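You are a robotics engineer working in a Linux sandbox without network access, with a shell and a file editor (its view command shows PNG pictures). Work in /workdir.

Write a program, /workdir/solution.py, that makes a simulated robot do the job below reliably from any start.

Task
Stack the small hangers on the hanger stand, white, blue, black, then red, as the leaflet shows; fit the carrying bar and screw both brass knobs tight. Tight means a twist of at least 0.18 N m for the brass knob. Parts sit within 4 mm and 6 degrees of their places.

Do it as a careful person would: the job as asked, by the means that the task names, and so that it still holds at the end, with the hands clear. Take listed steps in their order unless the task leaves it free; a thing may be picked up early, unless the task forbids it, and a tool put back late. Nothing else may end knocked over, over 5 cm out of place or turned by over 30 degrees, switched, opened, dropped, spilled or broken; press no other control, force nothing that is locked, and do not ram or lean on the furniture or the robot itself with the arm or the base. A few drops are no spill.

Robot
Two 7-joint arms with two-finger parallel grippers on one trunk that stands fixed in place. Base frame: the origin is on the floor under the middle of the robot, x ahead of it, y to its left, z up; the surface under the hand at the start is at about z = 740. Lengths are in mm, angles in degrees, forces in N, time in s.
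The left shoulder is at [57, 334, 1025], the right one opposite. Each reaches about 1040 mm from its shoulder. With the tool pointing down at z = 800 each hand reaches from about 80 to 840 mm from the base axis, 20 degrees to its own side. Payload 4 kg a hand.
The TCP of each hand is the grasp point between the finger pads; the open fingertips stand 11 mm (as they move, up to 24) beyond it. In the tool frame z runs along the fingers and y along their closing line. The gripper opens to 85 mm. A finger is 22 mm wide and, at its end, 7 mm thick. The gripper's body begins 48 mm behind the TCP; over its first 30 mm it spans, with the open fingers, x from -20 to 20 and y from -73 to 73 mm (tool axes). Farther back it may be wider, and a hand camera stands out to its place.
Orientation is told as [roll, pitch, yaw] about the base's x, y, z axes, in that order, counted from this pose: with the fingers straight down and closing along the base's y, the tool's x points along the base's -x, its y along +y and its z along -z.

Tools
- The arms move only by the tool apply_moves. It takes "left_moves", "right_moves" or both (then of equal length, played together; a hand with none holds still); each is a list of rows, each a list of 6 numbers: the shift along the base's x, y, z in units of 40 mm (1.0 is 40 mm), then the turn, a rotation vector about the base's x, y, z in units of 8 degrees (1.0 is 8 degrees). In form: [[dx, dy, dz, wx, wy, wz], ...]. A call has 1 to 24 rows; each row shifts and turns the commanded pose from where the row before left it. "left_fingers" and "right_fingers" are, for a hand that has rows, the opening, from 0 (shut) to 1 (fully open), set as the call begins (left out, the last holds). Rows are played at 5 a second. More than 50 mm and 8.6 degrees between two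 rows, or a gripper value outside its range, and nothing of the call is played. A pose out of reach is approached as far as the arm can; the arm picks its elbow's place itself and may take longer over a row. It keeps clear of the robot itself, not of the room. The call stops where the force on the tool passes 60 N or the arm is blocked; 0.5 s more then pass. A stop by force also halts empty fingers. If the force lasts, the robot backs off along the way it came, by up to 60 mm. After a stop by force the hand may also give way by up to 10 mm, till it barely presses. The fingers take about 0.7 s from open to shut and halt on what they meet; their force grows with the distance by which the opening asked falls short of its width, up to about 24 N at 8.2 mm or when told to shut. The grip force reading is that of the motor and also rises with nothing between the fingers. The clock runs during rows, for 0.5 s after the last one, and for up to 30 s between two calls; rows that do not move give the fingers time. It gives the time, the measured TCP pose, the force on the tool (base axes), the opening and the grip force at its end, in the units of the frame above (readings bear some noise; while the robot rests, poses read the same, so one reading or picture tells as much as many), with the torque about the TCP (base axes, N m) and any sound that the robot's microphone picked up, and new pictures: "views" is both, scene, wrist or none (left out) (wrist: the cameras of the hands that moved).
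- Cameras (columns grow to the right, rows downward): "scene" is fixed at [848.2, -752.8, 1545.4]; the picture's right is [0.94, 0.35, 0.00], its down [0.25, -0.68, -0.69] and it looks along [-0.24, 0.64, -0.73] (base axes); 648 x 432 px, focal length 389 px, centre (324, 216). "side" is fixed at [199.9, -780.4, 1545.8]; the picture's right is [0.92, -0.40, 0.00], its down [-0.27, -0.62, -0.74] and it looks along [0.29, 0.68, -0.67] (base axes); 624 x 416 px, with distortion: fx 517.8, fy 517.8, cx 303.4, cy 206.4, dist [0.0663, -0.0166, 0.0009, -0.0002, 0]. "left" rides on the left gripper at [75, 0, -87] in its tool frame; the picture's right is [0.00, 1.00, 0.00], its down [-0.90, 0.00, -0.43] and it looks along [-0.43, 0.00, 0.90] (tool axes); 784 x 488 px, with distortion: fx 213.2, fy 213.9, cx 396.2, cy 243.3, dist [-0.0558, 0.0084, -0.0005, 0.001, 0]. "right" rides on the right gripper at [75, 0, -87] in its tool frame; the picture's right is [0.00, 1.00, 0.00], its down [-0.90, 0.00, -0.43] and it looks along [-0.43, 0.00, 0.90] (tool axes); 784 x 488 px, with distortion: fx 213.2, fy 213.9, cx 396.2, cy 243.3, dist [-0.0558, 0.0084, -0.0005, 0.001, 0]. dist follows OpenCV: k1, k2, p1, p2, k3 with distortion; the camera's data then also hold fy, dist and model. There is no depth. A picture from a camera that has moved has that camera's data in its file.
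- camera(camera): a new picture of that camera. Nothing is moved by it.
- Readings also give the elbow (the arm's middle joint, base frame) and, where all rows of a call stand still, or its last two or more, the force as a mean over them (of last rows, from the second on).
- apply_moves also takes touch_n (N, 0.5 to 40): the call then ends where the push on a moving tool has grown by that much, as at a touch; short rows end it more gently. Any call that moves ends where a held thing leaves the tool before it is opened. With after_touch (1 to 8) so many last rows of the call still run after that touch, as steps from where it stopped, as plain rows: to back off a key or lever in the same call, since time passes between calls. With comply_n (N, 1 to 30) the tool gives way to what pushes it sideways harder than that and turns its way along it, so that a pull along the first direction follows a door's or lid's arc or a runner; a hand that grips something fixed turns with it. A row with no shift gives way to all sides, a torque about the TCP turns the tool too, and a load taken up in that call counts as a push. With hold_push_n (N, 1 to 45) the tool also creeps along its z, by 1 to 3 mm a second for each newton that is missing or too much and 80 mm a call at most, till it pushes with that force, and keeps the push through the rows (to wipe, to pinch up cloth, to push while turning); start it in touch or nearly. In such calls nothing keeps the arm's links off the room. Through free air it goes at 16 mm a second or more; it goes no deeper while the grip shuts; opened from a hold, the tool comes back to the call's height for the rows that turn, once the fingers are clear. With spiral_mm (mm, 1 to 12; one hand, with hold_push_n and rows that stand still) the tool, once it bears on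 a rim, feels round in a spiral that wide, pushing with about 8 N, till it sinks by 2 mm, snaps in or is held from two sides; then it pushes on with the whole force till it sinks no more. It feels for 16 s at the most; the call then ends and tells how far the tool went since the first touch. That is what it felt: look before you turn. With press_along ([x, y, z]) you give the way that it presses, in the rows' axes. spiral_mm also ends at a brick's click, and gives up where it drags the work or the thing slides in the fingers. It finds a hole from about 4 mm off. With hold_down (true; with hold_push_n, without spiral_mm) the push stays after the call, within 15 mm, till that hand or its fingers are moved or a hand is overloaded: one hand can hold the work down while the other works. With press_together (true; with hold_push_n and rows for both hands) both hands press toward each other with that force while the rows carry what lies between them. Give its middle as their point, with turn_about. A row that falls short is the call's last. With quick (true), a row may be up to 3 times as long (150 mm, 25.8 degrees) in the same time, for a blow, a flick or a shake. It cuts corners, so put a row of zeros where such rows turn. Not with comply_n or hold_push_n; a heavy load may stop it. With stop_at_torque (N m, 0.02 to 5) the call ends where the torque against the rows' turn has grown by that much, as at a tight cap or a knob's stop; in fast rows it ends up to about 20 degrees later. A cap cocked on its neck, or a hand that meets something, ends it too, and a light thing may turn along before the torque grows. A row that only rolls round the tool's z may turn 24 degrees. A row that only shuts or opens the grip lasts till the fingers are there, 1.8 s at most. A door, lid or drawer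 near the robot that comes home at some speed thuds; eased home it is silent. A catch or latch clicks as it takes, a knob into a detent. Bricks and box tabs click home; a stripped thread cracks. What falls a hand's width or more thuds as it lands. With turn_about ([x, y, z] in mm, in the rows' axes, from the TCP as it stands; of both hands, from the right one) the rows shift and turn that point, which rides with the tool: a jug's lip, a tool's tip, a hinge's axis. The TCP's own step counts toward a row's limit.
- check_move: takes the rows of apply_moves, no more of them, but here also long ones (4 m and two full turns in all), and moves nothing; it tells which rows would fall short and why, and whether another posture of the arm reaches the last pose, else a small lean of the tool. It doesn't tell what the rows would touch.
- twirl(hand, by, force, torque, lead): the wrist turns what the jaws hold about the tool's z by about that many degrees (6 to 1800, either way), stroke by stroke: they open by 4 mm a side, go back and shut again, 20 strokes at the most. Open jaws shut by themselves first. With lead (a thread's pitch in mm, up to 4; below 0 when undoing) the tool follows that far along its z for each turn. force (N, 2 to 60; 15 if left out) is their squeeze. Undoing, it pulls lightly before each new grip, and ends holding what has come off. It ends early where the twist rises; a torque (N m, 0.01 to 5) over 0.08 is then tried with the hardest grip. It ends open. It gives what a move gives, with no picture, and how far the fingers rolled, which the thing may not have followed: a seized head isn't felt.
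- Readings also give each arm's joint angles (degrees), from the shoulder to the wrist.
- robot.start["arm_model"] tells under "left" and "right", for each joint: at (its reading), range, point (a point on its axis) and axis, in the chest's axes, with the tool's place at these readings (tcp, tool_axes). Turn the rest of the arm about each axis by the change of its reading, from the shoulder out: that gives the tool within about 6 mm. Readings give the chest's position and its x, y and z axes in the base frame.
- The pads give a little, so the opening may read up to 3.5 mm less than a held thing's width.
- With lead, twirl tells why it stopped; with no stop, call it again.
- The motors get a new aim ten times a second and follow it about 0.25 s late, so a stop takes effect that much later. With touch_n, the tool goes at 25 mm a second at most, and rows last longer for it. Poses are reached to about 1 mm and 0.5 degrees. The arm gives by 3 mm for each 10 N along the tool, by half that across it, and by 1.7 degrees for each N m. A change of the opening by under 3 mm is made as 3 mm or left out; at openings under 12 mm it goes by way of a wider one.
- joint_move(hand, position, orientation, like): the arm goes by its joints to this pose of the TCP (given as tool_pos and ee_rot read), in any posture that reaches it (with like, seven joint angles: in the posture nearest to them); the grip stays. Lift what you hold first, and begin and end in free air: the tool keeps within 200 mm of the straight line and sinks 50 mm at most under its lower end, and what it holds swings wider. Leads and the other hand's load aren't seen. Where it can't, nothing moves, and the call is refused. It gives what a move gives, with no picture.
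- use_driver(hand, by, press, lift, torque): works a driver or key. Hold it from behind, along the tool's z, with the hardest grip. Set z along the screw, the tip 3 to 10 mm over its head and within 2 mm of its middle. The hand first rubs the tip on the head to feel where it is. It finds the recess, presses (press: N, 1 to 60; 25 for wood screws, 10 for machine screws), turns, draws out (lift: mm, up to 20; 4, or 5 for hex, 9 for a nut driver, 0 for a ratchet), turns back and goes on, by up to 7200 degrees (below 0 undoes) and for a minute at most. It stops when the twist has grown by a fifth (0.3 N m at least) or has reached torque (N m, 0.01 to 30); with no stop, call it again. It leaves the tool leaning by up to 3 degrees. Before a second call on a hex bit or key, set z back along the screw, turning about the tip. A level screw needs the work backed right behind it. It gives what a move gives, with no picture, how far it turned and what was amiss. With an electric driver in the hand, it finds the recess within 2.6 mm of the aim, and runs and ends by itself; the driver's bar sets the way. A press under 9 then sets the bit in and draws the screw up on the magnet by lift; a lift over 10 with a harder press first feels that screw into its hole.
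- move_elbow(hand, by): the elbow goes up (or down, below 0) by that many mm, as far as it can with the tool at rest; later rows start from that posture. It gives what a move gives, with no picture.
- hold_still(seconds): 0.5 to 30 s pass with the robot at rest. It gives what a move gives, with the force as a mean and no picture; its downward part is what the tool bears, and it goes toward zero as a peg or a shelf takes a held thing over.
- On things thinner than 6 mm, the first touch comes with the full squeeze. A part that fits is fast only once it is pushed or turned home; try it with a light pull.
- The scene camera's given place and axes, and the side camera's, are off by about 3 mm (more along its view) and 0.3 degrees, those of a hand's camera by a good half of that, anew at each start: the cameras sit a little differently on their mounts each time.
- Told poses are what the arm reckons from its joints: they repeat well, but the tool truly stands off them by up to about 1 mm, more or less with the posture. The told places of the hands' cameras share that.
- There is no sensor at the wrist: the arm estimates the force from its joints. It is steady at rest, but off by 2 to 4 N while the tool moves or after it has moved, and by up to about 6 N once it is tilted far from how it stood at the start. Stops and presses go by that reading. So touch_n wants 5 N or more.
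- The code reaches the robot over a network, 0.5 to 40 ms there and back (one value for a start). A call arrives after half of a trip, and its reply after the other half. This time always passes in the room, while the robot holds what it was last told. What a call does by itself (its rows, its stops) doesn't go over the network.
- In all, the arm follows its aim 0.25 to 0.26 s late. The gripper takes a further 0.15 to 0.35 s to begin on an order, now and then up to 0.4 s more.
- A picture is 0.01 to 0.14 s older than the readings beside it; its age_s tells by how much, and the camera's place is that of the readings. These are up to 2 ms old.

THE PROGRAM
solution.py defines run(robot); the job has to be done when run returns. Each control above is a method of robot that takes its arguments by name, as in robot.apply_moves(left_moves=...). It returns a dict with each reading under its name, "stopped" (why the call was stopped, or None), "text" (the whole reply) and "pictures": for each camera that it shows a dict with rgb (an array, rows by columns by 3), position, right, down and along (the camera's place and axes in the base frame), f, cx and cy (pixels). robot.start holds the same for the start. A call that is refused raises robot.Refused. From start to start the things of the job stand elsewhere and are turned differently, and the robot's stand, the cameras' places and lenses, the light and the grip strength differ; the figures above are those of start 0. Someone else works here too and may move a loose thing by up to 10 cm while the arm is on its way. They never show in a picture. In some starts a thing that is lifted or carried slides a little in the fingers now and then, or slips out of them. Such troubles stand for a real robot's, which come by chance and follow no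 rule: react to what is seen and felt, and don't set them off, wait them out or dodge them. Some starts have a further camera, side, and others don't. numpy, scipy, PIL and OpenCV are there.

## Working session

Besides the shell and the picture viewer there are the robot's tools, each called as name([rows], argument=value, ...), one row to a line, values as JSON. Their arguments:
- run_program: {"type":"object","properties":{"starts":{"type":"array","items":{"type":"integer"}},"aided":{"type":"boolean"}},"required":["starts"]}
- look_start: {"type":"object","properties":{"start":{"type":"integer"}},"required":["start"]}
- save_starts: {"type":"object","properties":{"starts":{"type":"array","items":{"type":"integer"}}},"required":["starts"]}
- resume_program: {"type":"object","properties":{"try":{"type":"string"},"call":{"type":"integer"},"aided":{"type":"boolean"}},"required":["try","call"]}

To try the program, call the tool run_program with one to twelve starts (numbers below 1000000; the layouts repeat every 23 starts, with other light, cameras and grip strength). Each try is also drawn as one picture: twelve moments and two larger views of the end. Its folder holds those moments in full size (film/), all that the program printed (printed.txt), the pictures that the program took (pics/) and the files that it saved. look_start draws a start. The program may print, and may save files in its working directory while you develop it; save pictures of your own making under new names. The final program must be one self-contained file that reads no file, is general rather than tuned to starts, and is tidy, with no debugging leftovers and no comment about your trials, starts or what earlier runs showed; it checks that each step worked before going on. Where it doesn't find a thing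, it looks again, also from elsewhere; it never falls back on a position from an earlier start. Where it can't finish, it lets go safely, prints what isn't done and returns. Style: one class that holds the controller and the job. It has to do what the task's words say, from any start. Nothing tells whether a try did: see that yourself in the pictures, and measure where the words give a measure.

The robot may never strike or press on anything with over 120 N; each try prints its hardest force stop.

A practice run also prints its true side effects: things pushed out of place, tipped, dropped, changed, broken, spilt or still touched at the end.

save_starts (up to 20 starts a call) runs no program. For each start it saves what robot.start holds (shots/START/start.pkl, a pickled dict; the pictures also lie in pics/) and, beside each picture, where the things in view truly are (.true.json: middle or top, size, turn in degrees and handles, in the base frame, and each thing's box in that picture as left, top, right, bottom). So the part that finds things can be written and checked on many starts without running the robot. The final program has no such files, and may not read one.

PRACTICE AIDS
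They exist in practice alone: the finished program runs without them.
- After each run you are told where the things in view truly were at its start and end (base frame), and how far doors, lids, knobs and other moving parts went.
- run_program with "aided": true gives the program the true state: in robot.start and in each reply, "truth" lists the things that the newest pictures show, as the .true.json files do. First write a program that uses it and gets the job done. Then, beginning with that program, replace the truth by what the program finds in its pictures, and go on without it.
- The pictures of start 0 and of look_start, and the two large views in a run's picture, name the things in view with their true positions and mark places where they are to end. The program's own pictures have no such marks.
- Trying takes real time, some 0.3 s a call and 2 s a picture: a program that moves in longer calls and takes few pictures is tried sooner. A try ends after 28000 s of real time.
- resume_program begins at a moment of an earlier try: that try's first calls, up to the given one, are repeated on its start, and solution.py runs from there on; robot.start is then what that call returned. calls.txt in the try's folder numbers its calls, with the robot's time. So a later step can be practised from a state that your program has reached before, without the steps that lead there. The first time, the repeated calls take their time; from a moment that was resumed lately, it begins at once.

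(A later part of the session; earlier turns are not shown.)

```bash
cd /workdir; cat src/e_plan.py src/f_find.py
```

```text
    # ------------------------------------------------------------------ planning

    def make_grips(self, kind):
        """Ways to take a part: the tool's frames in the part's, and their costs."""
        if kind == 'hanger':
            spots = [(x, -13, 0, abs(x) / 100) for x in (0, 25, -25, 50, -50)]
            spots += [(side * x, 68.7 - .446 * x, -24 * side, .3 + x / 100) for x in (45, 65) for side in (1, -1)]
            ways = itertools.product(spots, (0, 180), (0, 10, -10, 20, -20, 28, -28), (0,))
        elif kind == 'bar':
            spots = [(x, 0, 0, abs(x) / 60) for x in (0, 25, -25, -35, -45, 50, -55)]
            ways = itertools.product(spots, (0,), (0, 10, -10, 20, -20, 28, -28), (0, 5, -5, 10, -10))
        else:
            ways = itertools.product([(0, 0, 0, 0)], (0,), (0, 15, -15, 25, -25, 35, -35, 45, -45, 85, -85, 135, -135), (0,))
        frames, costs = [], []
        for (x, y, yaw, cost), flip, pitch, roll in ways:
            z = (3.5 if kind == 'knob' else 2) + np.abs(np.sin(np.radians([pitch, roll]))) @ (11, OPENING[kind] / 2 + 7)
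            z, deeper = min(z, 11.3), 6 * (abs(pitch) == 85)
            frames.append(self.frame(x, y, z, roll) @ self.tool((0, 0, 0, 0, pitch, yaw + flip)) @ self.frame(z=deeper - TIP))
            costs.append(cost + (min(abs(pitch), 45) / 30) ** 2 + (roll / 8) ** 2)
        return np.array(frames), np.array(costs)

    def twins(self, name, f):
        """The frames at which a part looks the same as at f."""
        step = {'knob': 15, 'bar': 180}.get(self.kind(name), 360)
        return np.array([f @ self.frame(yaw=yaw) for yaw in range(0, 360, step)])

    def visit_costs(self, hand, tools, rise, gap, skip):
        """The cost of coming down by `rise` to each tool frame; endless where the hand can't."""
        poses = self.unwrapped(hand, self.poses_of(tools))
        up = np.array([0, 0, rise, 0, 0, 0])
        strain = np.maximum(self.strain(hand, poses), self.strain(hand, poses + up))
        costs = np.full(len(poses), np.inf)
        fine = strain <= 1
        if fine.any():
            room = np.min([self.room(poses[fine] + up * part, gap, skip) for part in (0, .3, .6, 1)], 0)
            costs[fine] = np.where(room > 1.5, 1.5 * strain[fine] ** 2 + np.maximum(1 - room / 10, 0), np.inf)
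        return costs.reshape(tools.shape[:-2])

    def put_costs(self, hand, name, goal):
        """For each grip and each twin of the goal, the cost of putting the part there."""
        kind = self.kind(name)
        tools = self.twins(name, goal)[None] @ self.grips[kind][0][:, None]
        on_stand = goal[2, 3] > TABLE + PLATE - 2
        costs = self.visit_costs(hand, tools, TABLE + STUD + 15 - goal[2, 3] if on_stand else 45, OPENING[kind],
                                 (name, *self.seated))
        if kind == 'bar' and on_stand:      # the end under the camera has to be in the picture
            ends = np.linalg.inv(self.grips[kind][0])[:, :3] @ (-POST - 21, 0, HEIGHT[kind], 1)
            costs[~self.shows(dict(self.lens[hand], frame=self.mount[hand]), ends)] = np.inf
        if kind == 'knob' and on_stand:
            costs[tools[..., 2, 2] > -.999] = np.inf
            costs += np.minimum(self.visit_costs(hand, tools @ self.frame(-40, 0, -28), 0, 28, tuple(self.where)), 2)
        return costs

    def choose(self, name, source, put_costs):
        """The cheapest (cost, hand, grip, twin of the source, twin of the goal) by which a part can be carried."""
        kind, best = self.kind(name), (np.inf,)
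        grips, own = self.grips[kind]
        for hand, put in put_costs.items():
            take = self.visit_costs(hand, self.twins(name, source)[None] @ grips[:, None], 45, OPENING[kind], (name,))
            costs = own + take.min(1) + put.min(1)
            for part, used, grip in self.tried:
                if (part, used) == (name, hand):
                    costs += .15 + .3 * (np.arange(len(costs)) == grip)
            i = costs.argmin()
            if costs[i] < best[0]:
                best = (costs[i], hand, i, take[i].argmin(), put[i].argmin())
        return best

    def spare_room(self, name, f):
        """How far a part at f would lie from the other things."""
        rim = self.shapes[self.kind(name)]['rim'][::6]
        points = self.place(f, np.c_[rim, np.full(len(rim), 5)])
        skip = (name, *self.seated) if name == 'stand' else (name,)
        return min(self.wall - 20 - points[:, 1].max(), points[:, 0].min() - 270, points[:, 1].min() + 470,
                   *(self.distance(other, g, points).min() for other, g in self.where.items() if other not in skip))

    def free_places(self, name, headings, margin=45):
        """Places on the bare table for a part, the most central first."""
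        places = [self.frame(x, y, TABLE, yaw=yaw) for x in range(340, 700, 40) for y in range(-320, 321, 40)
                  for yaw in headings]
        places.sort(key=lambda f: np.hypot(f[0, 3] - 480, f[1, 3]))
        return (f for f in places if self.spare_room(name, f) > margin)

    def draw_plan(self, name, spots, shift):
        """The cost, the hand and its pose that best draw a part along, at one of these spots of it."""
        f, held = self.where[name], name == 'stand'
        ways = list(itertools.product(spots, (0, -15, -30, -40), range(0, 360, 15)))
        tools = np.array([self.tool((*self.place(f, spot), 0, pitch, yaw)) @ self.frame(-10 * (pitch < 0), 0, -24)
                          for spot, pitch, yaw in ways])
        own = np.array([(pitch / 40) ** 2 + np.abs(spot[0]) / 100 - f[:3, :3] @ spot @ shift / 2e4 for spot, pitch, _ in ways])
        gap, lowest, rise = (OPENING['stand'], 0, 65) if held else (0, 12, 30)
        best = (np.inf,)
        for hand in HANDS:
            costs = own + sum(self.visit_costs(hand, self.frame(*shift * part + (0, 0, lowest)) @ tools, rise, gap,
                                               (name, *self.seated) if held and part else ()) for part in (0, .5, 1)) / 3
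            if costs.min() < best[0]:
                best = (costs.min(), hand, self.pose_for(hand, tools[costs.argmin()]))
        return best

    def slides(self, name, longest):
        """Shifts toward the robot by which a part can slide over the table without meeting anything."""
        f = self.where[name]
        margin = min(6, self.spare_room(name, f) - 1)
        for angle in np.radians((180, 155, 205, 125, 235, 90, 270)):
            for length in range(15, longest + 1, 15):
                shift = length * np.array([np.cos(angle), np.sin(angle), 0])
                if self.spare_room(name, self.frame(*shift) @ f) < margin:
                    break
                yield shift

    # ------------------------------------------------------------------ finding things

    def find_room(self, views):
        """Finds the wall at the table's left end and the leaflet behind the parts."""
        maps = [self.flatten(view, 9) for view in views]
        step = sum(np.linalg.norm(np.gradient(tone, axis=1), axis=-1) * cv2.erode(weight, np.ones((1, 5)))
                   for tone, weight in maps) / (sum(weight for _, weight in maps) + 1e-5)
        edge = np.median(cv2.dilate(step, np.ones((1, 5)))[(MAP_X > 300) & (MAP_X < 950)], 0) * (MAP_Y > 480)
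        self.wall = MAP_Y[edge.argmax()] + 10 if edge.max() > .04 else MAP_Y[-1]
        allowed = (MAP_X[:, None] > 750) & (np.abs(MAP_Y) < 350)
        f, score = self.match('leaflet', self.colour_map(views, 'paper'), allowed, range(-110, -69, 2))
        if score > .4:
            self.where['leaflet'] = f

    def find(self, name, views, reach=np.inf, fallen=False):
        """Looks for a part within `reach` of where it was. Notes and returns its frame, or None."""
        kind, known = self.kind(name), self.where.get(name)
        cells = self.cells(5)
        allowed = np.float32((cells[..., 1] < self.wall) & (cells[..., 1] > -560))
        if known is not None:
            away = np.linalg.norm(cells[..., :2] - known[:2, 3], axis=-1)
            allowed *= (away < reach) * (1 - np.minimum(away, 200) / 2000)
        for other, f in self.where.items():
            if other == 'leaflet':
                allowed *= self.distance(other, f, cells) > 5
            elif other != name and kind == self.kind(other) == 'knob':
                allowed *= np.linalg.norm(cells[..., :2] - self.place(f, MIDDLE[kind])[:2], axis=-1) > 20
        bare = self.distance('stand', self.where['stand'], cells) > 5 if name == 'bar' else 1
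        top = [name, *(part for part in self.seated if part in HANGERS and name == 'stand')][-1]
        height = round(self.seated[top][2, 3]) + 9 if top != name else 9
        rough, score = self.match(self.kind(top), self.colour_map(views, self.colour(top), height), allowed * bare)
        fits = [self.fit(name, f, views, ON_TABLE) for f in (known, rough if score > .25 else None) if f is not None]
        best = max(fits, key=self.merit, default=(None, 0, 0))
        if kind == 'knob' and known is not None and self.lean(known) > 20 and fits[0][2] > .6:
            best = fits[0]          # from one side, a knob that has tipped over looks much like an upright one
        if fallen and (kind == 'knob' or best[2] < .8):
            best = max(best, *self.fallen_fits(name, views, allowed), key=self.merit)
        f, count, share = best
        if share < .45 or count < (12 if kind == 'knob' else 50):
            return None
        self.note(name, f)
        return self.where[name]

    def fallen_fits(self, name, views, allowed):
        """Fits of a part that may have tipped over or landed on something, marked down against a level one."""
        kind = self.kind(name)
        matches = [(*self.match(kind, self.colour_map(views, self.colour(name), rise + 9), allowed), rise)
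                   for rise in (0, 20, 45, 70, 108)]
        for rough, _, rise in sorted(matches, key=lambda match: match[1] * (1 if match[2] else 1.2))[-2:]:
            rough, pivot = self.frame(z=rise) @ rough, self.frame(*MIDDLE[kind])
            if kind == 'knob':
                starts = [self.knob_at(rough, lean, yaw) for lean in KNOB_LIES for yaw in range(0, 360 if lean % 180 else 1, 40)]
                fits = [self.fit(name, f, views, np.add(TIPPED, (0, 0, 8 * (rise > 0), 0, 0, 0))) for f in starts]
            else:
                tilts = itertools.product((0, -15, 15) if kind == 'hanger' else (0, 90), (0, -12, 12))
                fits = [self.fit(name, rough @ pivot @ self.frame(0, 0, 0, *tilt) @ np.linalg.inv(pivot), views, PROPPED,
                                 along=False, radii=(10, 8, 6, 5, 4, 3, 2, 1.5)) for tilt in tilts]
                fits = [self.fit(name, max(fits, key=self.merit)[0], views, PROPPED)]
                rim = self.shapes[kind]['rim'] @ fits[0][0][2, :2] + fits[0][0][2, 3] - TABLE
                if rim.min() < -6 or rim.max() < 7:     # it would lie in the table, or on nothing
                    continue
            yield from ((f, count * .93, share) for f, count, share in fits)

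    def examine(self, name):
        """Looks at a knob from close by and from three sides, to learn how it has come to lie."""
        middle = self.place(self.where[name], MIDDLE['knob'])
        hand, views = min(HANDS, key=lambda h: np.linalg.norm(middle - self.shoulder[h])), []
        others = {other: f for other, f in self.where.items() if other != name}
        turn, out, high, pitch, yaw = np.array(list(itertools.product(
            (0, -30, 30), (95, 50, 0), (145, 185, 240), (0, -20, 20), range(0, 360, 30)))).T
        tools = np.array([self.tool((0, 0, 0, 0, *tilt)) for tilt in zip(pitch, yaw)])
        for side in (60, 180, 300):
            eyes = np.c_[out * np.cos(np.radians(side + turn)), out * np.sin(np.radians(side + turn)), high]
            tools[:, :3, 3] = middle + eyes - tools[:, :3, :3] @ self.mount[hand][:3, 3]
            poses, cameras = self.unwrapped(hand, self.poses_of(tools)), tools @ self.mount[hand]
            strain, facing = self.strain(hand, poses), -(cameras[:, :3, 2] * eyes).sum(1) / np.hypot(out, high)
            for i in np.argsort((np.abs(turn) + np.abs(pitch) + high - out) / 100 + strain - 2 * facing):
                if (strain[i] < 1 and facing[i] > .75 and self.room(poses[i:i + 1], 85)[0] > 16
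                        and self.in_sight(dict(self.lens[hand], frame=cameras[i]), middle[None], others)[0]):
                    self.travel(hand, poses[i], 85)
                    views.append(self.look(hand))
                    break
        if not views or self.find(name, views, 70, True) is None:
            raise RuntimeError(f'the {name} cannot be made out')

    def locate(self, name, hand, reach):
        """Finds a part anew from where the hand is."""
        found = self.find(name, [self.look(hand)], reach)
        if found is None:
            raise RuntimeError(f'the {name} is not where it was')
        return found

    def note(self, name, f):
        """Notes where a part lies, as flat on the table if it nearly is; what sits on the stand goes with it."""
        if name == 'stand' or self.lean(f) < (15 if name in KNOBS else 2) and f[2, 3] < TABLE + 5:
            spot = np.array(MIDDLE.get(self.kind(name), (0, 0, SHOULDER)))
            f = self.frame(*self.place(f, spot)[:2], TABLE, yaw=self.heading(f)) @ self.frame(*-spot[:2])
        self.where[name] = f
        if name == 'stand':
            self.where.update({part: f @ seat for part, seat in self.seated.items()})

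    def in_seat(self, name, seat, views, slack=4):
        """Whether the pictures show a part in its seat; a knob may stand up to `slack` over it."""
        goal, kind = self.where['stand'] @ seat, self.kind(name)
        if kind == 'knob':
            f, _, share = self.fit(name, goal, views, (2, 2, 4, .1, .1, .1), [goal, self.frame(z=8) @ goal], tuple(self.where))
            return share > .45 and (np.abs(f[:3, 3] - goal[:3, 3]) < (4, 4, slack)).all()
        face = self.shapes[kind]['rim'] - 4 * self.shapes[kind]['normals']
        face = self.place(goal, np.c_[face, np.full(len(face), HEIGHT[kind])])
        for view in views:
            seen = self.in_sight(view, face, {'stand': self.where['stand']})
            like = self.likeness(self.tones(view, face[None])[0, seen], self.colour(name))
            if seen.mean() > .3 and like.mean() > (.9 if kind == 'bar' else .45):
                return True
        return False

    def survey(self):
        """Looks over the whole table with both hands and finds the stand and all that isn't on it yet."""
        views = []
        for places in (((470, 240, 1040, 0), (670, 240, 1010, -20)), ((380, 330, 990, 10), (600, 80, 1020, -10))):
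            for hand in HANDS:
                replies = []
                for x, y, z, pitch in places:
                    self.follow(hand, self.unwrapped(hand, (x, y * SIDE[hand], z, 0, pitch, 30 * SIDE[hand])), 85)
                    self.move(hand, rest=1, views='wrist')
                    replies.append(self.last)
                self.park(hand)
                if hand not in self.mount:
                    self.calibrate(hand, replies)
                views += [self.make_view(reply, hand) for reply in replies]
                self.lens[hand] = views[-1]
            self.find_room(views)
            self.where = {name: f for name, f in self.where.items() if name in self.seated or name not in ORDER}
            due, missing = self.undone()[0], ['stand']
            if self.find('stand', views) is not None:
                for name in [name for name in ('bar',) + HANGERS + KNOBS if name not in self.seated]:
                    self.find(name, views, fallen=name == due and bool(self.setbacks))
                    if name == due and name in self.setbacks:
                        self.check_seat(name, views)
                missing = [name for name in ORDER if name not in self.where]
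            if not missing:
                return
        if 'stand' in missing or due in missing:
            raise RuntimeError('cannot find: ' + ', '.join(missing))

    def check_seat(self, name, views):
        """Takes a part as seated if it came to lie in its seat when something went wrong."""
        for post in self.free_posts():
            seat = self.seat(name, post)
            goal = self.where['stand'] @ seat
            if name in KNOBS:
                there = self.in_seat(name, seat, views, 12)
            else:
                away, turn = self.apart(name, goal, self.where.get(name, goal))
                there = away < 12 and turn < 4 and sum(self.in_seat(name, seat, [view]) for view in views) >= len(views) / 2
            if there:
                self.seated[name], self.where[name] = seat, goal
                return

    def measure_load(self, view, needed=True):
        """Finds how the part sits in the fingers now. Returns its frame, or None if it isn't seen."""
        name, held = self.load
        tips = np.linalg.inv(held) @ self.frame(z=TIP - 4)
        pads = self.frame(*tips[:3, 3], yaw=self.heading(tips @ self.frame(yaw=90)) - 90)
        prior = view['tool'] @ held
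        slides = [(0, 0, z, roll, pitch) for z, roll, pitch in itertools.product((0, -5), (0, 7, -7), (0, 7, -7))]
        slides += [(x, 0, 0, 0, pitch) for x, pitch in itertools.product((-6, 6, -12, 12), (0, -5, 5))]
        starts = [prior @ pads @ self.frame(*slide) @ np.linalg.inv(pads) for slide in slides]
        f, count, share = self.fit(name, prior, [view], IN_HAND[self.kind(name)], starts, tuple(self.where), pivot=pads)
        if share > .25:
            self.load, view['load'] = (name, np.linalg.inv(view['tool']) @ f), {name: f}
            return f
        if needed:
            raise RuntimeError(f'the {name} is not seen in the hand')
        return None

    def viewpoint(self, hand, pose):
        """A pose near this one, turned alike, from which the camera sees both posts past the hand and its load."""
        stand, back = self.where['stand'], self.frame(yaw=pose[5])[:3, :3]
        marks = self.place(stand, [(x, y, z) for x in (POST, -POST) for y in (-10, 10) for z in (60, 80, 100, 125)])
        best, least = pose, np.inf
        for shift in itertools.product((0, 60, 120, 170, -60), (0, 45, -45, 90, -90), (25, 65)):
            there = pose + np.r_[back @ shift, 0, 0, 0]
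            strain = self.strain(hand, there[None])[0]
            if strain <= 1 and self.room(there[None], 30, load=self.load)[0] > 12:
                view = dict(self.lens[hand], frame=self.tool(there) @ self.mount[hand])
                others = {self.load[0]: self.tool(there) @ self.load[1]}
                seen = self.in_sight(view, marks, others, 5).reshape(2, -1).mean(1)
                cost = np.linalg.norm(shift) / 250 + strain / 5 - 2 * seen.min() - seen.max()
                if cost < least:
                    best, least = there, cost
        return best
```

```bash
cd /workdir; cat src/g_job.py src/z_run.py; cat tmp/dbg.py
```

```text
    # ------------------------------------------------------------------ handling parts

    def seat(self, name, post=1):
        """A part's frame in the stand's when it is in place."""
        if name in HANGERS:
            return self.frame(z=PLATE + HEIGHT['hanger'] * HANGERS.index(name))
        return self.frame(z=SHOULDER) if name == 'bar' else self.frame(post * POST, 0, SHOULDER + HEIGHT['bar'])

    def apart(self, name, f, g):
        """How far (mm) and by how much of a turn (degrees) two frames of a part differ."""
        change = np.linalg.inv(f) @ g
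        turn = 0 if name in KNOBS else np.abs([self.heading(twin) for twin in self.twins(name, change)]).min()
        return np.linalg.norm(change[:3, 3]), max(turn, self.lean(change))

    def lower(self, hand, pose, pace=4):
        """Comes down gently till the pose or a touch. Returns the height that is left."""
        self.move(hand, pose, pace=pace, touch_n=7, rest=1)
        return self.pose(hand)[2] - pose[2]

    def lift_off(self, hand):
        """Lifts the load straight up, or first draws it out from under what overhangs it. Returns the way."""
        low = self.shifted(hand, z=2.5)

        def cost(path):
            poses = self.steps(path, 3, 5)
            room = self.room(poses, WIDTH[self.kind(self.load[0])], load=self.load).min()
            return np.linalg.norm(path[1] - low) / 20 + 3 * max(4 - room, 0) + 3 * self.strain(hand, poses).max()

        outs = [low + np.r_[length * np.cos(angle), length * np.sin(angle), 0, 0, 0, 0]
                for length in (0, 12, 25, 40) for angle in np.radians(range(0, 360 if length else 1, 45))]
        way = min(([low, out, out + (0, 0, 42, 0, 0, 0)] for out in outs), key=cost)
        self.move(hand, *way, pace=10)
        return way

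    def pick(self, name, hand, grip, twin):
        """Takes a part from where it lies. Returns False if it has to be planned anew."""
        kind, expected = self.kind(name), self.twins(name, self.where[name])[twin]
        taking = self.grips[kind][0][grip]
        self.tried.append((name, hand, grip))
        self.travel(hand, self.pose_for(hand, self.frame(z=45) @ expected @ taking), OPENING[kind])
        found = self.locate(name, hand, 130)
        shift, turn = self.apart(name, expected, found)
        if shift > 8 or turn > 5:
            self.tried.pop()
            return False
        source = min(self.twins(name, found), key=lambda f: np.linalg.norm(f - expected))
        pose = self.pose_for(hand, source @ taking)
        self.settle(hand, pose + (0, 0, 26, 0, 0, 0))
        if self.lower(hand, pose) > 2.5:
            raise RuntimeError(f'the fingers met something over the {name}')
        if not -3.5 < self.grip(hand, 0) - WIDTH[kind] < 3:
            raise RuntimeError(f'the fingers did not close on the {name}')
        x, _, z = (np.linalg.inv(self.tool(self.pose(hand))) @ source @ taking)[:3, 3]
        self.load = name, self.frame(x, 0, z) @ np.linalg.inv(taking)
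        del self.where[name]
        way = self.lift_off(hand)
        if self.measure_load(self.look(hand), False) is not None:
            return True
        for back in (way[1], way[0], pose):
            self.lower(hand, back)
        self.let_go(hand, 45)
        self.locate(name, hand, 130)
        return False

    def over(self, hand, goal, rise):
        """The hand's pose that holds its load so high over the goal."""
        return self.pose_for(hand, self.frame(z=rise) @ goal @ np.linalg.inv(self.load[1]))

    def let_go(self, hand, rise):
        kind = self.kind(self.load[0])
        self.where[self.load[0]] = self.tool(self.pose(hand)) @ self.load[1]
        self.load = None
        self.grip(hand, OPENING[kind])
        self.move(hand, self.shifted(hand, z=rise), pace=15)

    def put_down(self, hand, goal):
        """Lays the load on the table."""
        name = self.load[0]
        self.travel(hand, self.over(hand, goal, 45))
        if self.measure_load(self.look(hand), False) is not None:
            self.move(hand, self.over(hand, goal, 12), pace=15)
        self.lower(hand, self.over(hand, goal, -.5))
        self.let_go(hand, 45)
        self.locate(name, hand, 60)

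    def aim(self, hand, seat):
        """Brings the load over the studs. Returns its goal, from pictures that show it together with the stand."""
        rise = STUD + 12 - seat[2, 3]
        for _ in range(4):
            self.travel(hand, self.viewpoint(hand, self.over(hand, self.where['stand'] @ seat, rise)))
            far = self.look(hand)
            self.measure_load(far)
            before = self.where['stand']
            stand = self.find('stand', [far], 130)
            if stand is None:
                raise RuntimeError('the stand is not where it was')
            if self.apart('stand', before, stand)[0] > 15:
                continue
            self.travel(hand, self.over(hand, stand @ seat, rise))
            near = self.look(hand)
            self.measure_load(near)
            _, _, share = self.fit('stand', stand, [near], (1.5, 1.5, 1, .1, .1, .5))
            if share > .35:
                self.note('stand', self.fit('stand', stand, [far, near], ON_TABLE, radii=(2, 1.5, 1.5))[0])
                return self.where['stand'] @ seat
        raise RuntimeError('the stand cannot be measured')

    def next_shift(self, holes, misses):
        """The shift from the goal that most likely brings a part's holes (places along its x) over the studs.

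        Each of the misses is a shift that failed, with which of the holes went on.
        """
        def fit(shifts):
            x, y, yaw = (errors[:, None, None] - shifts[:, None]).T
            return 1 / (1 + np.exp(4 * (np.hypot(x, y + np.radians(yaw) * np.array(holes)[:, None, None]) - 1)))

        steps = np.arange(-3.5, 3.6, .5)
        errors = np.array(list(itertools.product(steps, steps, (0, -.3, .3, -.6, .6) if any(holes) else (0,))))
        belief = np.exp(-((errors / (1.4, 1.1, .3)) ** 2).sum(1) / 2)
        for shift, went_on in misses:
            chance = fit(np.array([(*shift[:2, 3], self.heading(shift))]))[:, 0]
            belief *= (np.where(np.array(went_on)[:, None], chance, 1 - chance) + .05).prod(0)
        x, y, yaw = errors[(fit(errors).prod(0) @ belief).argmax()]
        return self.frame(x, y, yaw=yaw)

    def thread_on(self, hand, seat, misses):
        """Lowers a hanger or the bar over both posts to its seat. Returns False, lifted clear, if it catches."""
        name, goal = self.load[0], self.aim(hand, seat)
        depth, pace, tilt = (SHOULDER - 20, 4, 3) if name in HANGERS else (STUD - 9, 2, 2.2)
        aim = goal @ self.next_shift((POST, -POST), misses)
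        self.settle(hand, self.over(hand, aim, STUD + 6 - seat[2, 3]))
        top = self.shifted(hand, z=9)
        short = self.lower(hand, self.over(hand, aim, depth - seat[2, 3]), pace)
        shift = np.linalg.inv(goal) @ self.tool(self.pose(hand)) @ self.load[1]
        self.measure_load(self.look(hand), False)
        now = self.tool(self.pose(hand)) @ self.load[1]
        away, turn = self.apart(name, self.frame(z=depth - seat[2, 3]) @ aim, now)
        if short <= 2 and turn <= tilt and away <= 5:
            beyond = self.shifted(hand, z=goal[2, 3] - now[2, 3] - 8)
            for _ in range(2):
                short = self.lower(hand, beyond, 2.5)
                if 2 < short < 12:
                    return True
        misses.append((shift, [turn > tilt and now[2, 0] * end < 0 for end in (1, -1)]))
        self.move(hand, top, pace=4)
        return False

    def confirm(self, hand, name, seat):
        """Makes sure that a part is in its seat, if need be from more than one place."""
        for back in (0, 50, -40):
            pose = self.pose_for(hand, self.frame(z=abs(back) / 2) @ self.tool(self.pose(hand)) @ self.frame(back))
            if back and self.strain(hand, pose[None])[0] < 1:
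                self.travel(hand, pose)
            view = self.look(hand)
            if back or name in KNOBS:
                self.find('stand', [view], 40)
            if self.in_seat(name, seat, [view]):
                self.seated[name], self.where[name] = seat, self.where['stand'] @ seat
                return
        raise RuntimeError(f'the {name} is not seen in its place')

    def mount_flat(self, hand, seat):
        name, misses = self.load[0], []
        while not self.thread_on(hand, seat, misses):
            if len(misses) == 6:
                raise RuntimeError(f'the {name} does not go over the posts')
        self.let_go(hand, max(45, STUD - 30 - seat[2, 3]))
        self.confirm(hand, name, seat)

    def find_stud(self, hand, seat):
        """A knob's seat as a close picture of its stud shows it, or None."""
        goal = self.where['stand'] @ seat
        above = self.tool(self.over(hand, goal, STUD + 15 - seat[2, 3]))
        poses = self.unwrapped(hand, self.poses_of(np.array([above @ self.frame(-back) for back in (40, 30, 20, 10, 0)])))
        self.travel(hand, poses[np.maximum(self.strain(hand, poses), 1).argmin()])
        view = self.look(hand)
        self.measure_load(view)
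        starts = [self.frame(x, y) @ goal for x, y in itertools.product((0, -2.5, 2.5), repeat=2)]
        f, count, share = self.fit('stud', goal, [view], (3, 3, .3, .01, .01, .01), starts, tuple(self.where),
                                   radii=(3, 2, 2, 1.5, 1.5, 1.5))
        return f if share > .55 and count > 10 else None

    def start_knob(self, hand, seat):
        """Tries the knob in the hand on its stud, spot by spot, till it drops on."""
        for _ in range(3):
            goal = self.find_stud(hand, seat)
            if goal is None:
                rough = self.aim(hand, seat)
                goal = self.find_stud(hand, seat)
                goal = rough if goal is None else goal
            misses = []
            while len(misses) < 7:
                aim = goal @ self.next_shift((0,), misses)
                self.settle(hand, self.over(hand, aim, STUD + 3 - seat[2, 3]))
                if self.lower(hand, self.over(hand, aim, 4), 1.5) < 5.8:
                    return
                misses.append((np.linalg.inv(goal) @ self.tool(self.pose(hand)) @ self.load[1], [False]))
            self.move(hand, self.shifted(hand, z=14), pace=8)
        raise RuntimeError(f'the {self.load[0]} does not go on its stud')

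    def tighten(self, hand, name, seat):
        """Turns the knob between the open fingers till the twist has risen twice with the thread run down."""
        rolled, stops = 0, 0
        while stops < 2 and rolled < 2.5 * THREAD:
            x, y, _, _, _, yaw = self.pose(hand)
            self.move(hand, np.array([x, y, TABLE + seat[2, 3] + TIP + 6, 0, 0, yaw]), rest=1)
            stopped = self.call('twirl', hand=hand, by=180 if stops >= 1 else 720, force=30, torque=TWIST, lead=PITCH)
            rolled += max(abs(self.last['fingers rolled']), 30)
            if stopped:
                stops += 1 if rolled > THREAD and 'torque' in stopped else .4
        self.move(hand, self.shifted(hand, z=45), pace=15, gap=OPENING['knob'])
        self.confirm(hand, name, seat)
        self.tight.add(name)

    def return_to_knob(self, name):
        """Brings an open hand around a knob that sits on its stud. Returns the hand."""
        goal = self.where[name]
        costs = {hand: self.put_costs(hand, name, goal)[0] for hand in HANDS}
        hand = min(HANDS, key=lambda h: costs[h].min())
        pose = self.pose_for(hand, self.twins(name, goal)[costs[hand].argmin()] @ self.grips['knob'][0][0])
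        self.travel(hand, pose + (0, 0, 45, 0, 0, 0), OPENING['knob'])
        pose[:2] = self.place(self.locate('stand', hand, 40), self.seated[name][:3, 3])[:2]
        self.settle(hand, pose + (0, 0, 34, 0, 0, 0))
        if self.lower(hand, pose + (0, 0, 3, 0, 0, 0)) > 3:
            raise RuntimeError(f'the fingers met something over the {name}')
        return hand

    def mount_knob(self, hand, seat):
        name = self.load[0]
        self.start_knob(hand, seat)
        self.where[name], self.load = self.where['stand'] @ seat, None
        self.grip(hand, OPENING['knob'])
        self.tighten(hand, name, seat)

    def slide(self, name, hand, pose, shift):
        """Draws a part over the table: the stand held by a post, another with the shut fingers pressed on its top."""
        expected, held = self.where[name], name == 'stand'
        gap, rise = (OPENING['stand'], 70) if held else (0, 45)
        self.travel(hand, pose + (0, 0, rise, 0, 0, 0), gap)
        found = self.locate(name, hand, 130)
        away, turn = self.apart(name, expected, found)
        if away > 8 or turn > 4:
            return
        pose = pose + np.r_[found[:2, 3] - expected[:2, 3], 0, 0, 0, 0]
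        if held:
            self.lower(hand, pose)
            self.grip(hand, 0)
        else:
            self.settle(hand, pose + (0, 0, 10, 0, 0, 0))
            self.move(hand, pose - (0, 0, 2.5, 0, 0, 0), pace=3, rest=1)
        self.move(hand, self.shifted(hand, *shift), pace=5, rest=1)
        self.grip(hand, gap)
        self.move(hand, self.shifted(hand, z=rise + 5), pace=15)
        self.note(name, self.frame(*shift) @ found)
        self.locate(name, hand, 130)

    # ------------------------------------------------------------------ the job

    def shortfall(self, stand, margin):
        """By how much the arms are too short to stand upright over the two studs."""
        poses = np.c_[self.place(stand, [(x, 0, STUD + 42) for x in (POST, -POST)]), np.zeros((2, 3))]
        return np.maximum(margin - np.max([self.posture(hand, poses)[0] for hand in HANDS], 0), 0).sum()

    def bring_stand(self):
        """Draws the stand a little nearer by a post if the knobs could not be turned where it is."""
        for _ in range(4):
            stand = self.where['stand']
            if 'bar' in self.seated or self.shortfall(stand, 11) == 0:
                return
            options, least = [], min(6, self.spare_room('stand', stand) - 1)
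            for x, angle, length in itertools.product((POST, -POST), np.radians(range(0, 360, 20)), (15, 25, 35, 45)):
                shift = length * np.array([np.cos(angle), np.sin(angle), 0])
                lead, trail = self.place(stand, [(x, 0, 0), (-x, 0, 0)])
                along = (lead + shift - trail) * np.sign(x)
                after = self.frame(*lead + shift, yaw=np.degrees(np.arctan2(along[1], along[0]))) @ self.frame(-x)
                if shift @ (lead - trail) > -.3 * length * POST and self.spare_room('stand', after) > least:
                    options.append((self.shortfall(after, 18) + length / 5, (x, 0, SHOULDER - 27), shift))
            for cost, spot, shift in sorted(options, key=lambda option: option[0])[:20]:
                plan = self.draw_plan('stand', [spot], shift)
                if plan[0] < np.inf and cost < self.shortfall(stand, 18):
                    self.slide('stand', *plan[1:], shift)
                    break

    def ease(self, name, put_costs, cost):
        """Slides a hanger or the bar to where it is taken at less than this cost. Returns whether there is such a place."""
        spots = [(0, -13, 10), (0, 64, 10)] if name in HANGERS else [(x, 0, 13) for x in (0, 45, -45, 90, -90)]
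        options = [(self.choose(name, self.frame(*shift) @ self.where[name], put_costs)[0] + 1 + np.linalg.norm(shift) / 150,
                    shift) for shift in self.slides(name, 150)]
        for after, shift in sorted(options, key=lambda option: option[0]):
            plan = self.draw_plan(name, spots, shift) if after < cost else (np.inf,)
            if plan[0] < np.inf:
                self.slide(name, *plan[1:], shift)
                return True
        return False

    def relay(self, name, put_costs):
        """Carries a part to a free place from which it can be taken to its seat."""
        headings = [0] if name in KNOBS else range(0, 360, 45)
        for goal in itertools.islice(self.free_places(name, headings), 40):
            if self.choose(name, goal, put_costs)[0] < 4:
                plan = self.choose(name, self.where[name], {h: self.put_costs(h, name, goal) for h in HANDS})
                if plan[0] < np.inf:
                    if self.pick(name, *plan[1:4]):
                        self.put_down(plan[1], self.twins(name, goal)[plan[4]])
                    return
        raise RuntimeError(f'the {name} cannot be reached')

    def set_upright(self, name):
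        """Turns a knob that has tipped over back onto its foot, if need be by way of its side."""
        for _ in range(6):
            self.examine(name)
            if self.lean(self.where[name]) < 20:
                return
            goals = [self.knob_at(place, lean, yaw) for place in itertools.islice(self.free_places(name, [0], 90), 0, 16, 4)
                     for lean, yaw in ((0, 0), (85, 90), (85, -90))]
            plans = [self.choose(name, self.where[name], {h: self.put_costs(h, name, goal) for h in HANDS}) for goal in goals]
            plan, goal = min(zip(plans, goals), key=lambda option: option[0][0] + self.lean(option[1]) / 15)
            if plan[0] < np.inf and self.pick(name, *plan[1:4]):
                self.put_down(plan[1], self.twins(name, goal)[plan[4]])
        raise RuntimeError(f'the {name} could not be set upright')

    def fetch(self, name, seat):
        """Gets a part into a hand that can take it to its seat. Returns the hand, and the seat as it will be met."""
        for _ in range(7):
            put_costs = {hand: self.put_costs(hand, name, self.where['stand'] @ seat) for hand in HANDS}
            plan = self.choose(name, self.where[name], put_costs)
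            if plan[0] > 4.5 and name not in KNOBS and self.ease(name, put_costs, plan[0]):
                continue
            if plan[0] == np.inf:
                self.relay(name, put_costs)
            elif self.pick(name, *plan[1:4]):
                return plan[1], self.twins(name, seat)[plan[4]]
        raise RuntimeError(f'the {name} could not be taken')

    def free_posts(self):
        taken = [np.sign(self.seated[knob][0, 3]) for knob in KNOBS if knob in self.seated]
        return [post for post in (1, -1) if post not in taken]

    def seat_for(self, name):
        """A part's seat; for a knob one that is free, and best so that each knob is near the hand that needs it."""
        stand = self.where['stand']
        toward = (self.where[name] - self.where.get(KNOBS[name == KNOBS[0]], stand))[1, 3] * stand[1, 0]
        return self.seat(name, max(self.free_posts(), key=lambda post: post * toward))

    def clear_way(self, name):
        """Moves away a knob that lies where the hangers are to hang over the stand, or close by the bar."""
        for knob in KNOBS:
            if name in (HANGERS[0], 'bar') and knob in self.where:
                f = self.where['stand' if name in HANGERS else name]
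                if self.distance(name, f, self.where[knob][:3, 3]) < 40:
                    goal = self.where['stand'] @ self.seat_for(knob)
                    self.relay(knob, {hand: self.put_costs(hand, knob, goal) for hand in HANDS})

    def install(self, name):
        if name not in self.where:
            self.survey()
        if name not in self.seated:
            if name in KNOBS and self.setbacks:
                self.set_upright(name)
            self.bring_stand()
            self.clear_way(name)
            hand, seat = self.fetch(name, self.seat_for(name))
            (self.mount_knob if name in KNOBS else self.mount_flat)(hand, seat)
        elif name in KNOBS and name not in self.tight:
            self.tighten(self.return_to_knob(name), name, self.seated[name])

    def free_hands(self):
        """Lays down what a hand still holds and takes both hands out of the way."""
        for hand in sorted(HANDS, key=lambda h: self.pose(h)[2]):
            if not self.holds(hand):
                self.load = None
                self.grip(hand, max(self.last[hand + '_finger_gap'] + 8, 28) if self.pose(hand)[2] < 900 else 30)
            self.move(hand, self.shifted(hand, z=np.clip(905 - self.pose(hand)[2], 0, 130 if self.load else 60)), pace=10)
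            if self.load:
                self.lay_aside(hand)
            self.park(hand)

    def lay_aside(self, hand):
        """Lays the load on the nearest free place."""
        name = self.load[0]
        now = self.tool(self.pose(hand)) @ self.load[1]
        places = itertools.islice(self.free_places(name, self.heading(now) + np.array([0, 45, -45, 90, -90])), 60)
        goal = min(places, key=lambda f: np.linalg.norm(f[:2, 3] - now[:2, 3]) / 300 + self.visit_costs(
            hand, (f @ np.linalg.inv(self.load[1]))[None], 45, OPENING[self.kind(name)], ())[0])
        self.put_down(hand, goal)

    def withdraw(self):
        """Leaves the hands empty and clear; a load that can't be carried off is set down where it is."""
        for last_resort in (False, False, True):
            try:
                hand = min(HANDS, key=lambda h: self.pose(h)[2])
                if last_resort and self.holds(hand):
                    self.lower(hand, self.shifted(hand, z=TABLE + TIP - self.pose(hand)[2]))
                    self.let_go(hand, 60)
                return self.free_hands()
            except self.troubles as trouble:
                self.report(trouble)

    def undone(self):
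        return [name for name in ORDER if name not in (self.tight if name in KNOBS else self.seated)]

    def report(self, trouble):
        print(f'At {self.last["time"]:.0f} s: {trouble}.')

    def run(self):
        """Does the job, and after a setback looks things over and takes it up again."""
        while self.undone() and self.setbacks.count(self.undone()[0]) < TRIES:
            try:
                if self.setbacks:
                    self.free_hands()
                self.survey()
                for name in self.undone():
                    self.install(name)
            except self.troubles as trouble:
                self.report(trouble)
                self.setbacks.append(self.undone()[0])
        self.withdraw()
        print('Not done: ' + ', '.join(self.undone()) if self.undone() else 'All parts are seated and both knobs are tight.')


def run(robot):
    Caddy(robot).run()


import pickle, sys, time, traceback
np.set_printoptions(precision=1, suppress=True, linewidth=200)
def P6(f): return np.r_[f[:3,3],Rotation.from_matrix(f[:3,:3]).as_euler('xyz',degrees=True)]
class Dev(Caddy):
    n=0; k=0
    def __init__(s,robot):
        s.log=open('log.txt','w'); super().__init__(robot); s.worst=0; s.truth=[]
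    def say(s,*a): print(f"[{s.n} t{s.last['time']:.0f}]",*a,file=s.log,flush=True)
    def call(s,control,**a):
        st=super().call(control,**a); s.n+=1; l=s.last
        h=a.get('hand') or ('left' if 'left_moves' in a else 'right')
        s.worst=max(s.worst,l['left_elbow'][1] if s.n>3 else 0)
        s.say('   .',control,h,len(a.get(h+'_moves',[])),s.read_pose(l,h),'F',np.array(l[h+'_force']),'Tz',l[h+'_ft_torque'][2],'gap',l[h+'_finger_gap'],l[h+'_grip_force'],'q7',l[h+'_joint angles'][6],'%.0f'%s.posture(h,s.pose(h)[None])[2][0],'el',np.array(l[h+'_elbow']),st or '',l.get('fingers rolled',''),[x for x in l['text'].split('\n') if 'sound' in x or 'heard' in x or 'microph' in x] or '')
        if l.get('truth'): s.truth=l['truth']
        if control=='twirl' or 'spiral_mm' in a: s.say('TEXT',{k:v for k,v in l.items() if not k.startswith(('left','right','chest','pict','truth','text'))},[x for x in l['text'].split('\n') if not x.startswith(('left','right','chest','time'))])
        return st
    def make_view(s,reply,hand):
        v=super().make_view(reply,hand); s.k+=1; v['id']=s.k
        pickle.dump(dict(reply={k:x for k,x in reply.items() if k!='text'},hand=hand,mount=s.mount[hand],mounts=dict(s.mount),wall=s.wall,where=dict(s.where),load=s.load,seated=dict(s.seated),setbacks=list(s.setbacks),tight=set(s.tight),call=s.n),open(f'v{s.k:03}.pkl','wb'))
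        return v
    def err(s,name,f):
        kind=s.kind(name)
        if kind=='stud':
            T=[t for t in s.truth if t['name']=='hanger stand']
            if not T: return ''
            P=s.place(s.frame(*T[0]['centre'][:2],740,yaw=T[0]['yaw']),[(122,-28,108),(-122,-28,108)])-f[:3,3]
            return f'err {-P[np.linalg.norm(P,axis=1).argmin()]}'
        nm={'hanger':'small hanger','knob':'brass knob','bar':'carrying bar','stand':'hanger stand'}[kind]
        c=s.place(f,{'hanger':(0,60.5,5),'knob':(0,0,11),'bar':(0,0,6),'stand':(0,28,60)}[kind])
        T=[t for t in s.truth if t['name']==nm]
        if not T: return ''
        t=min(T,key=lambda t:np.linalg.norm(c-t['centre']))
        return f"err {c-t['centre']} {0 if kind=='knob' else (s.heading(f)-t['yaw']+90)%180-90:.1f} tilt {t['tilt']}"
    def fit(s,name,prior,views,*a,**k):
        f,c,sh=super().fit(name,prior,views,*a,**k)
        s.say(' fit',sys._getframe(1).f_code.co_name,name,[v['id'] for v in views],P6(f),'d',P6(np.linalg.inv(prior)@f),f'n{c:.0f} sh{sh:.2f}',s.err(name,f))
        return f,c,sh
    def match(s,kind,*a,**k):
        f,sc=super().match(kind,*a,**k); s.say(' match',kind,P6(f),f'{sc:.2f}'); return f,sc
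    def pick(s,name,hand,grip,twin):
        s.say('PICK',name,hand,s.poses_of(s.grips[s.kind(name)][0][grip])[0]); return super().pick(name,hand,grip,twin)
    def next_shift(s,holes,misses):
        r=super().next_shift(holes,misses)
        if misses: s.say('MISS',P6(misses[-1][0]),misses[-1][1],'next',P6(r))
        return r
    def find_stud(s,hand,seat):
        s.goal=super().find_stud(hand,seat); return s.goal
    def start_knob(s,hand,seat):
        super().start_knob(hand,seat)
        if s.goal is not None: s.say('DROPPED at',(s.tool(s.pose(hand))@s.load[1]-s.goal)[:3,3]@s.tool(s.pose(hand))[:3,:3])
    def report(s,t):
        tb=traceback.extract_tb(t.__traceback__); s.say('TROUBLE',t,[x.name for x in tb if x.name!='g'][1:]); str(t).startswith('inj') or print(f'!{s.n}',str(t)[:90]); s.nt=getattr(s,'nt',0)+1
        if s.nt>=s.maxt: raise SystemError('stop')
    maxt=12
def wrapm(n):
    def g(s,*a,**k):
        s.say(n.upper(),*[x if not isinstance(x,np.ndarray) or x.ndim<2 else P6(x) for x in a if not isinstance(x,(dict,list))]); r=getattr(Caddy,n)(s,*a,**k)
        if n in('thread_on','in_seat','lower'): s.say(n,'->',r)
        return r
    setattr(Dev,n,g)
for n in('tighten','slide','relay','aim','thread_on','confirm','in_seat','install','survey','lower','put_down','free_hands','examine','set_upright'):
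    if hasattr(Caddy,n): wrapm(n)
def run(robot):
    d=Dev(robot); t0=time.process_time()
    try: d.run()
    except Exception as e:
        d.say(traceback.format_exc()); print('EXC',repr(e))
    print('seated',len(d.seated),'tight',len(d.tight),'wall',d.wall,'elbow gap',round(d.wall-d.worst),'cpu',round(time.process_time()-t0))
```

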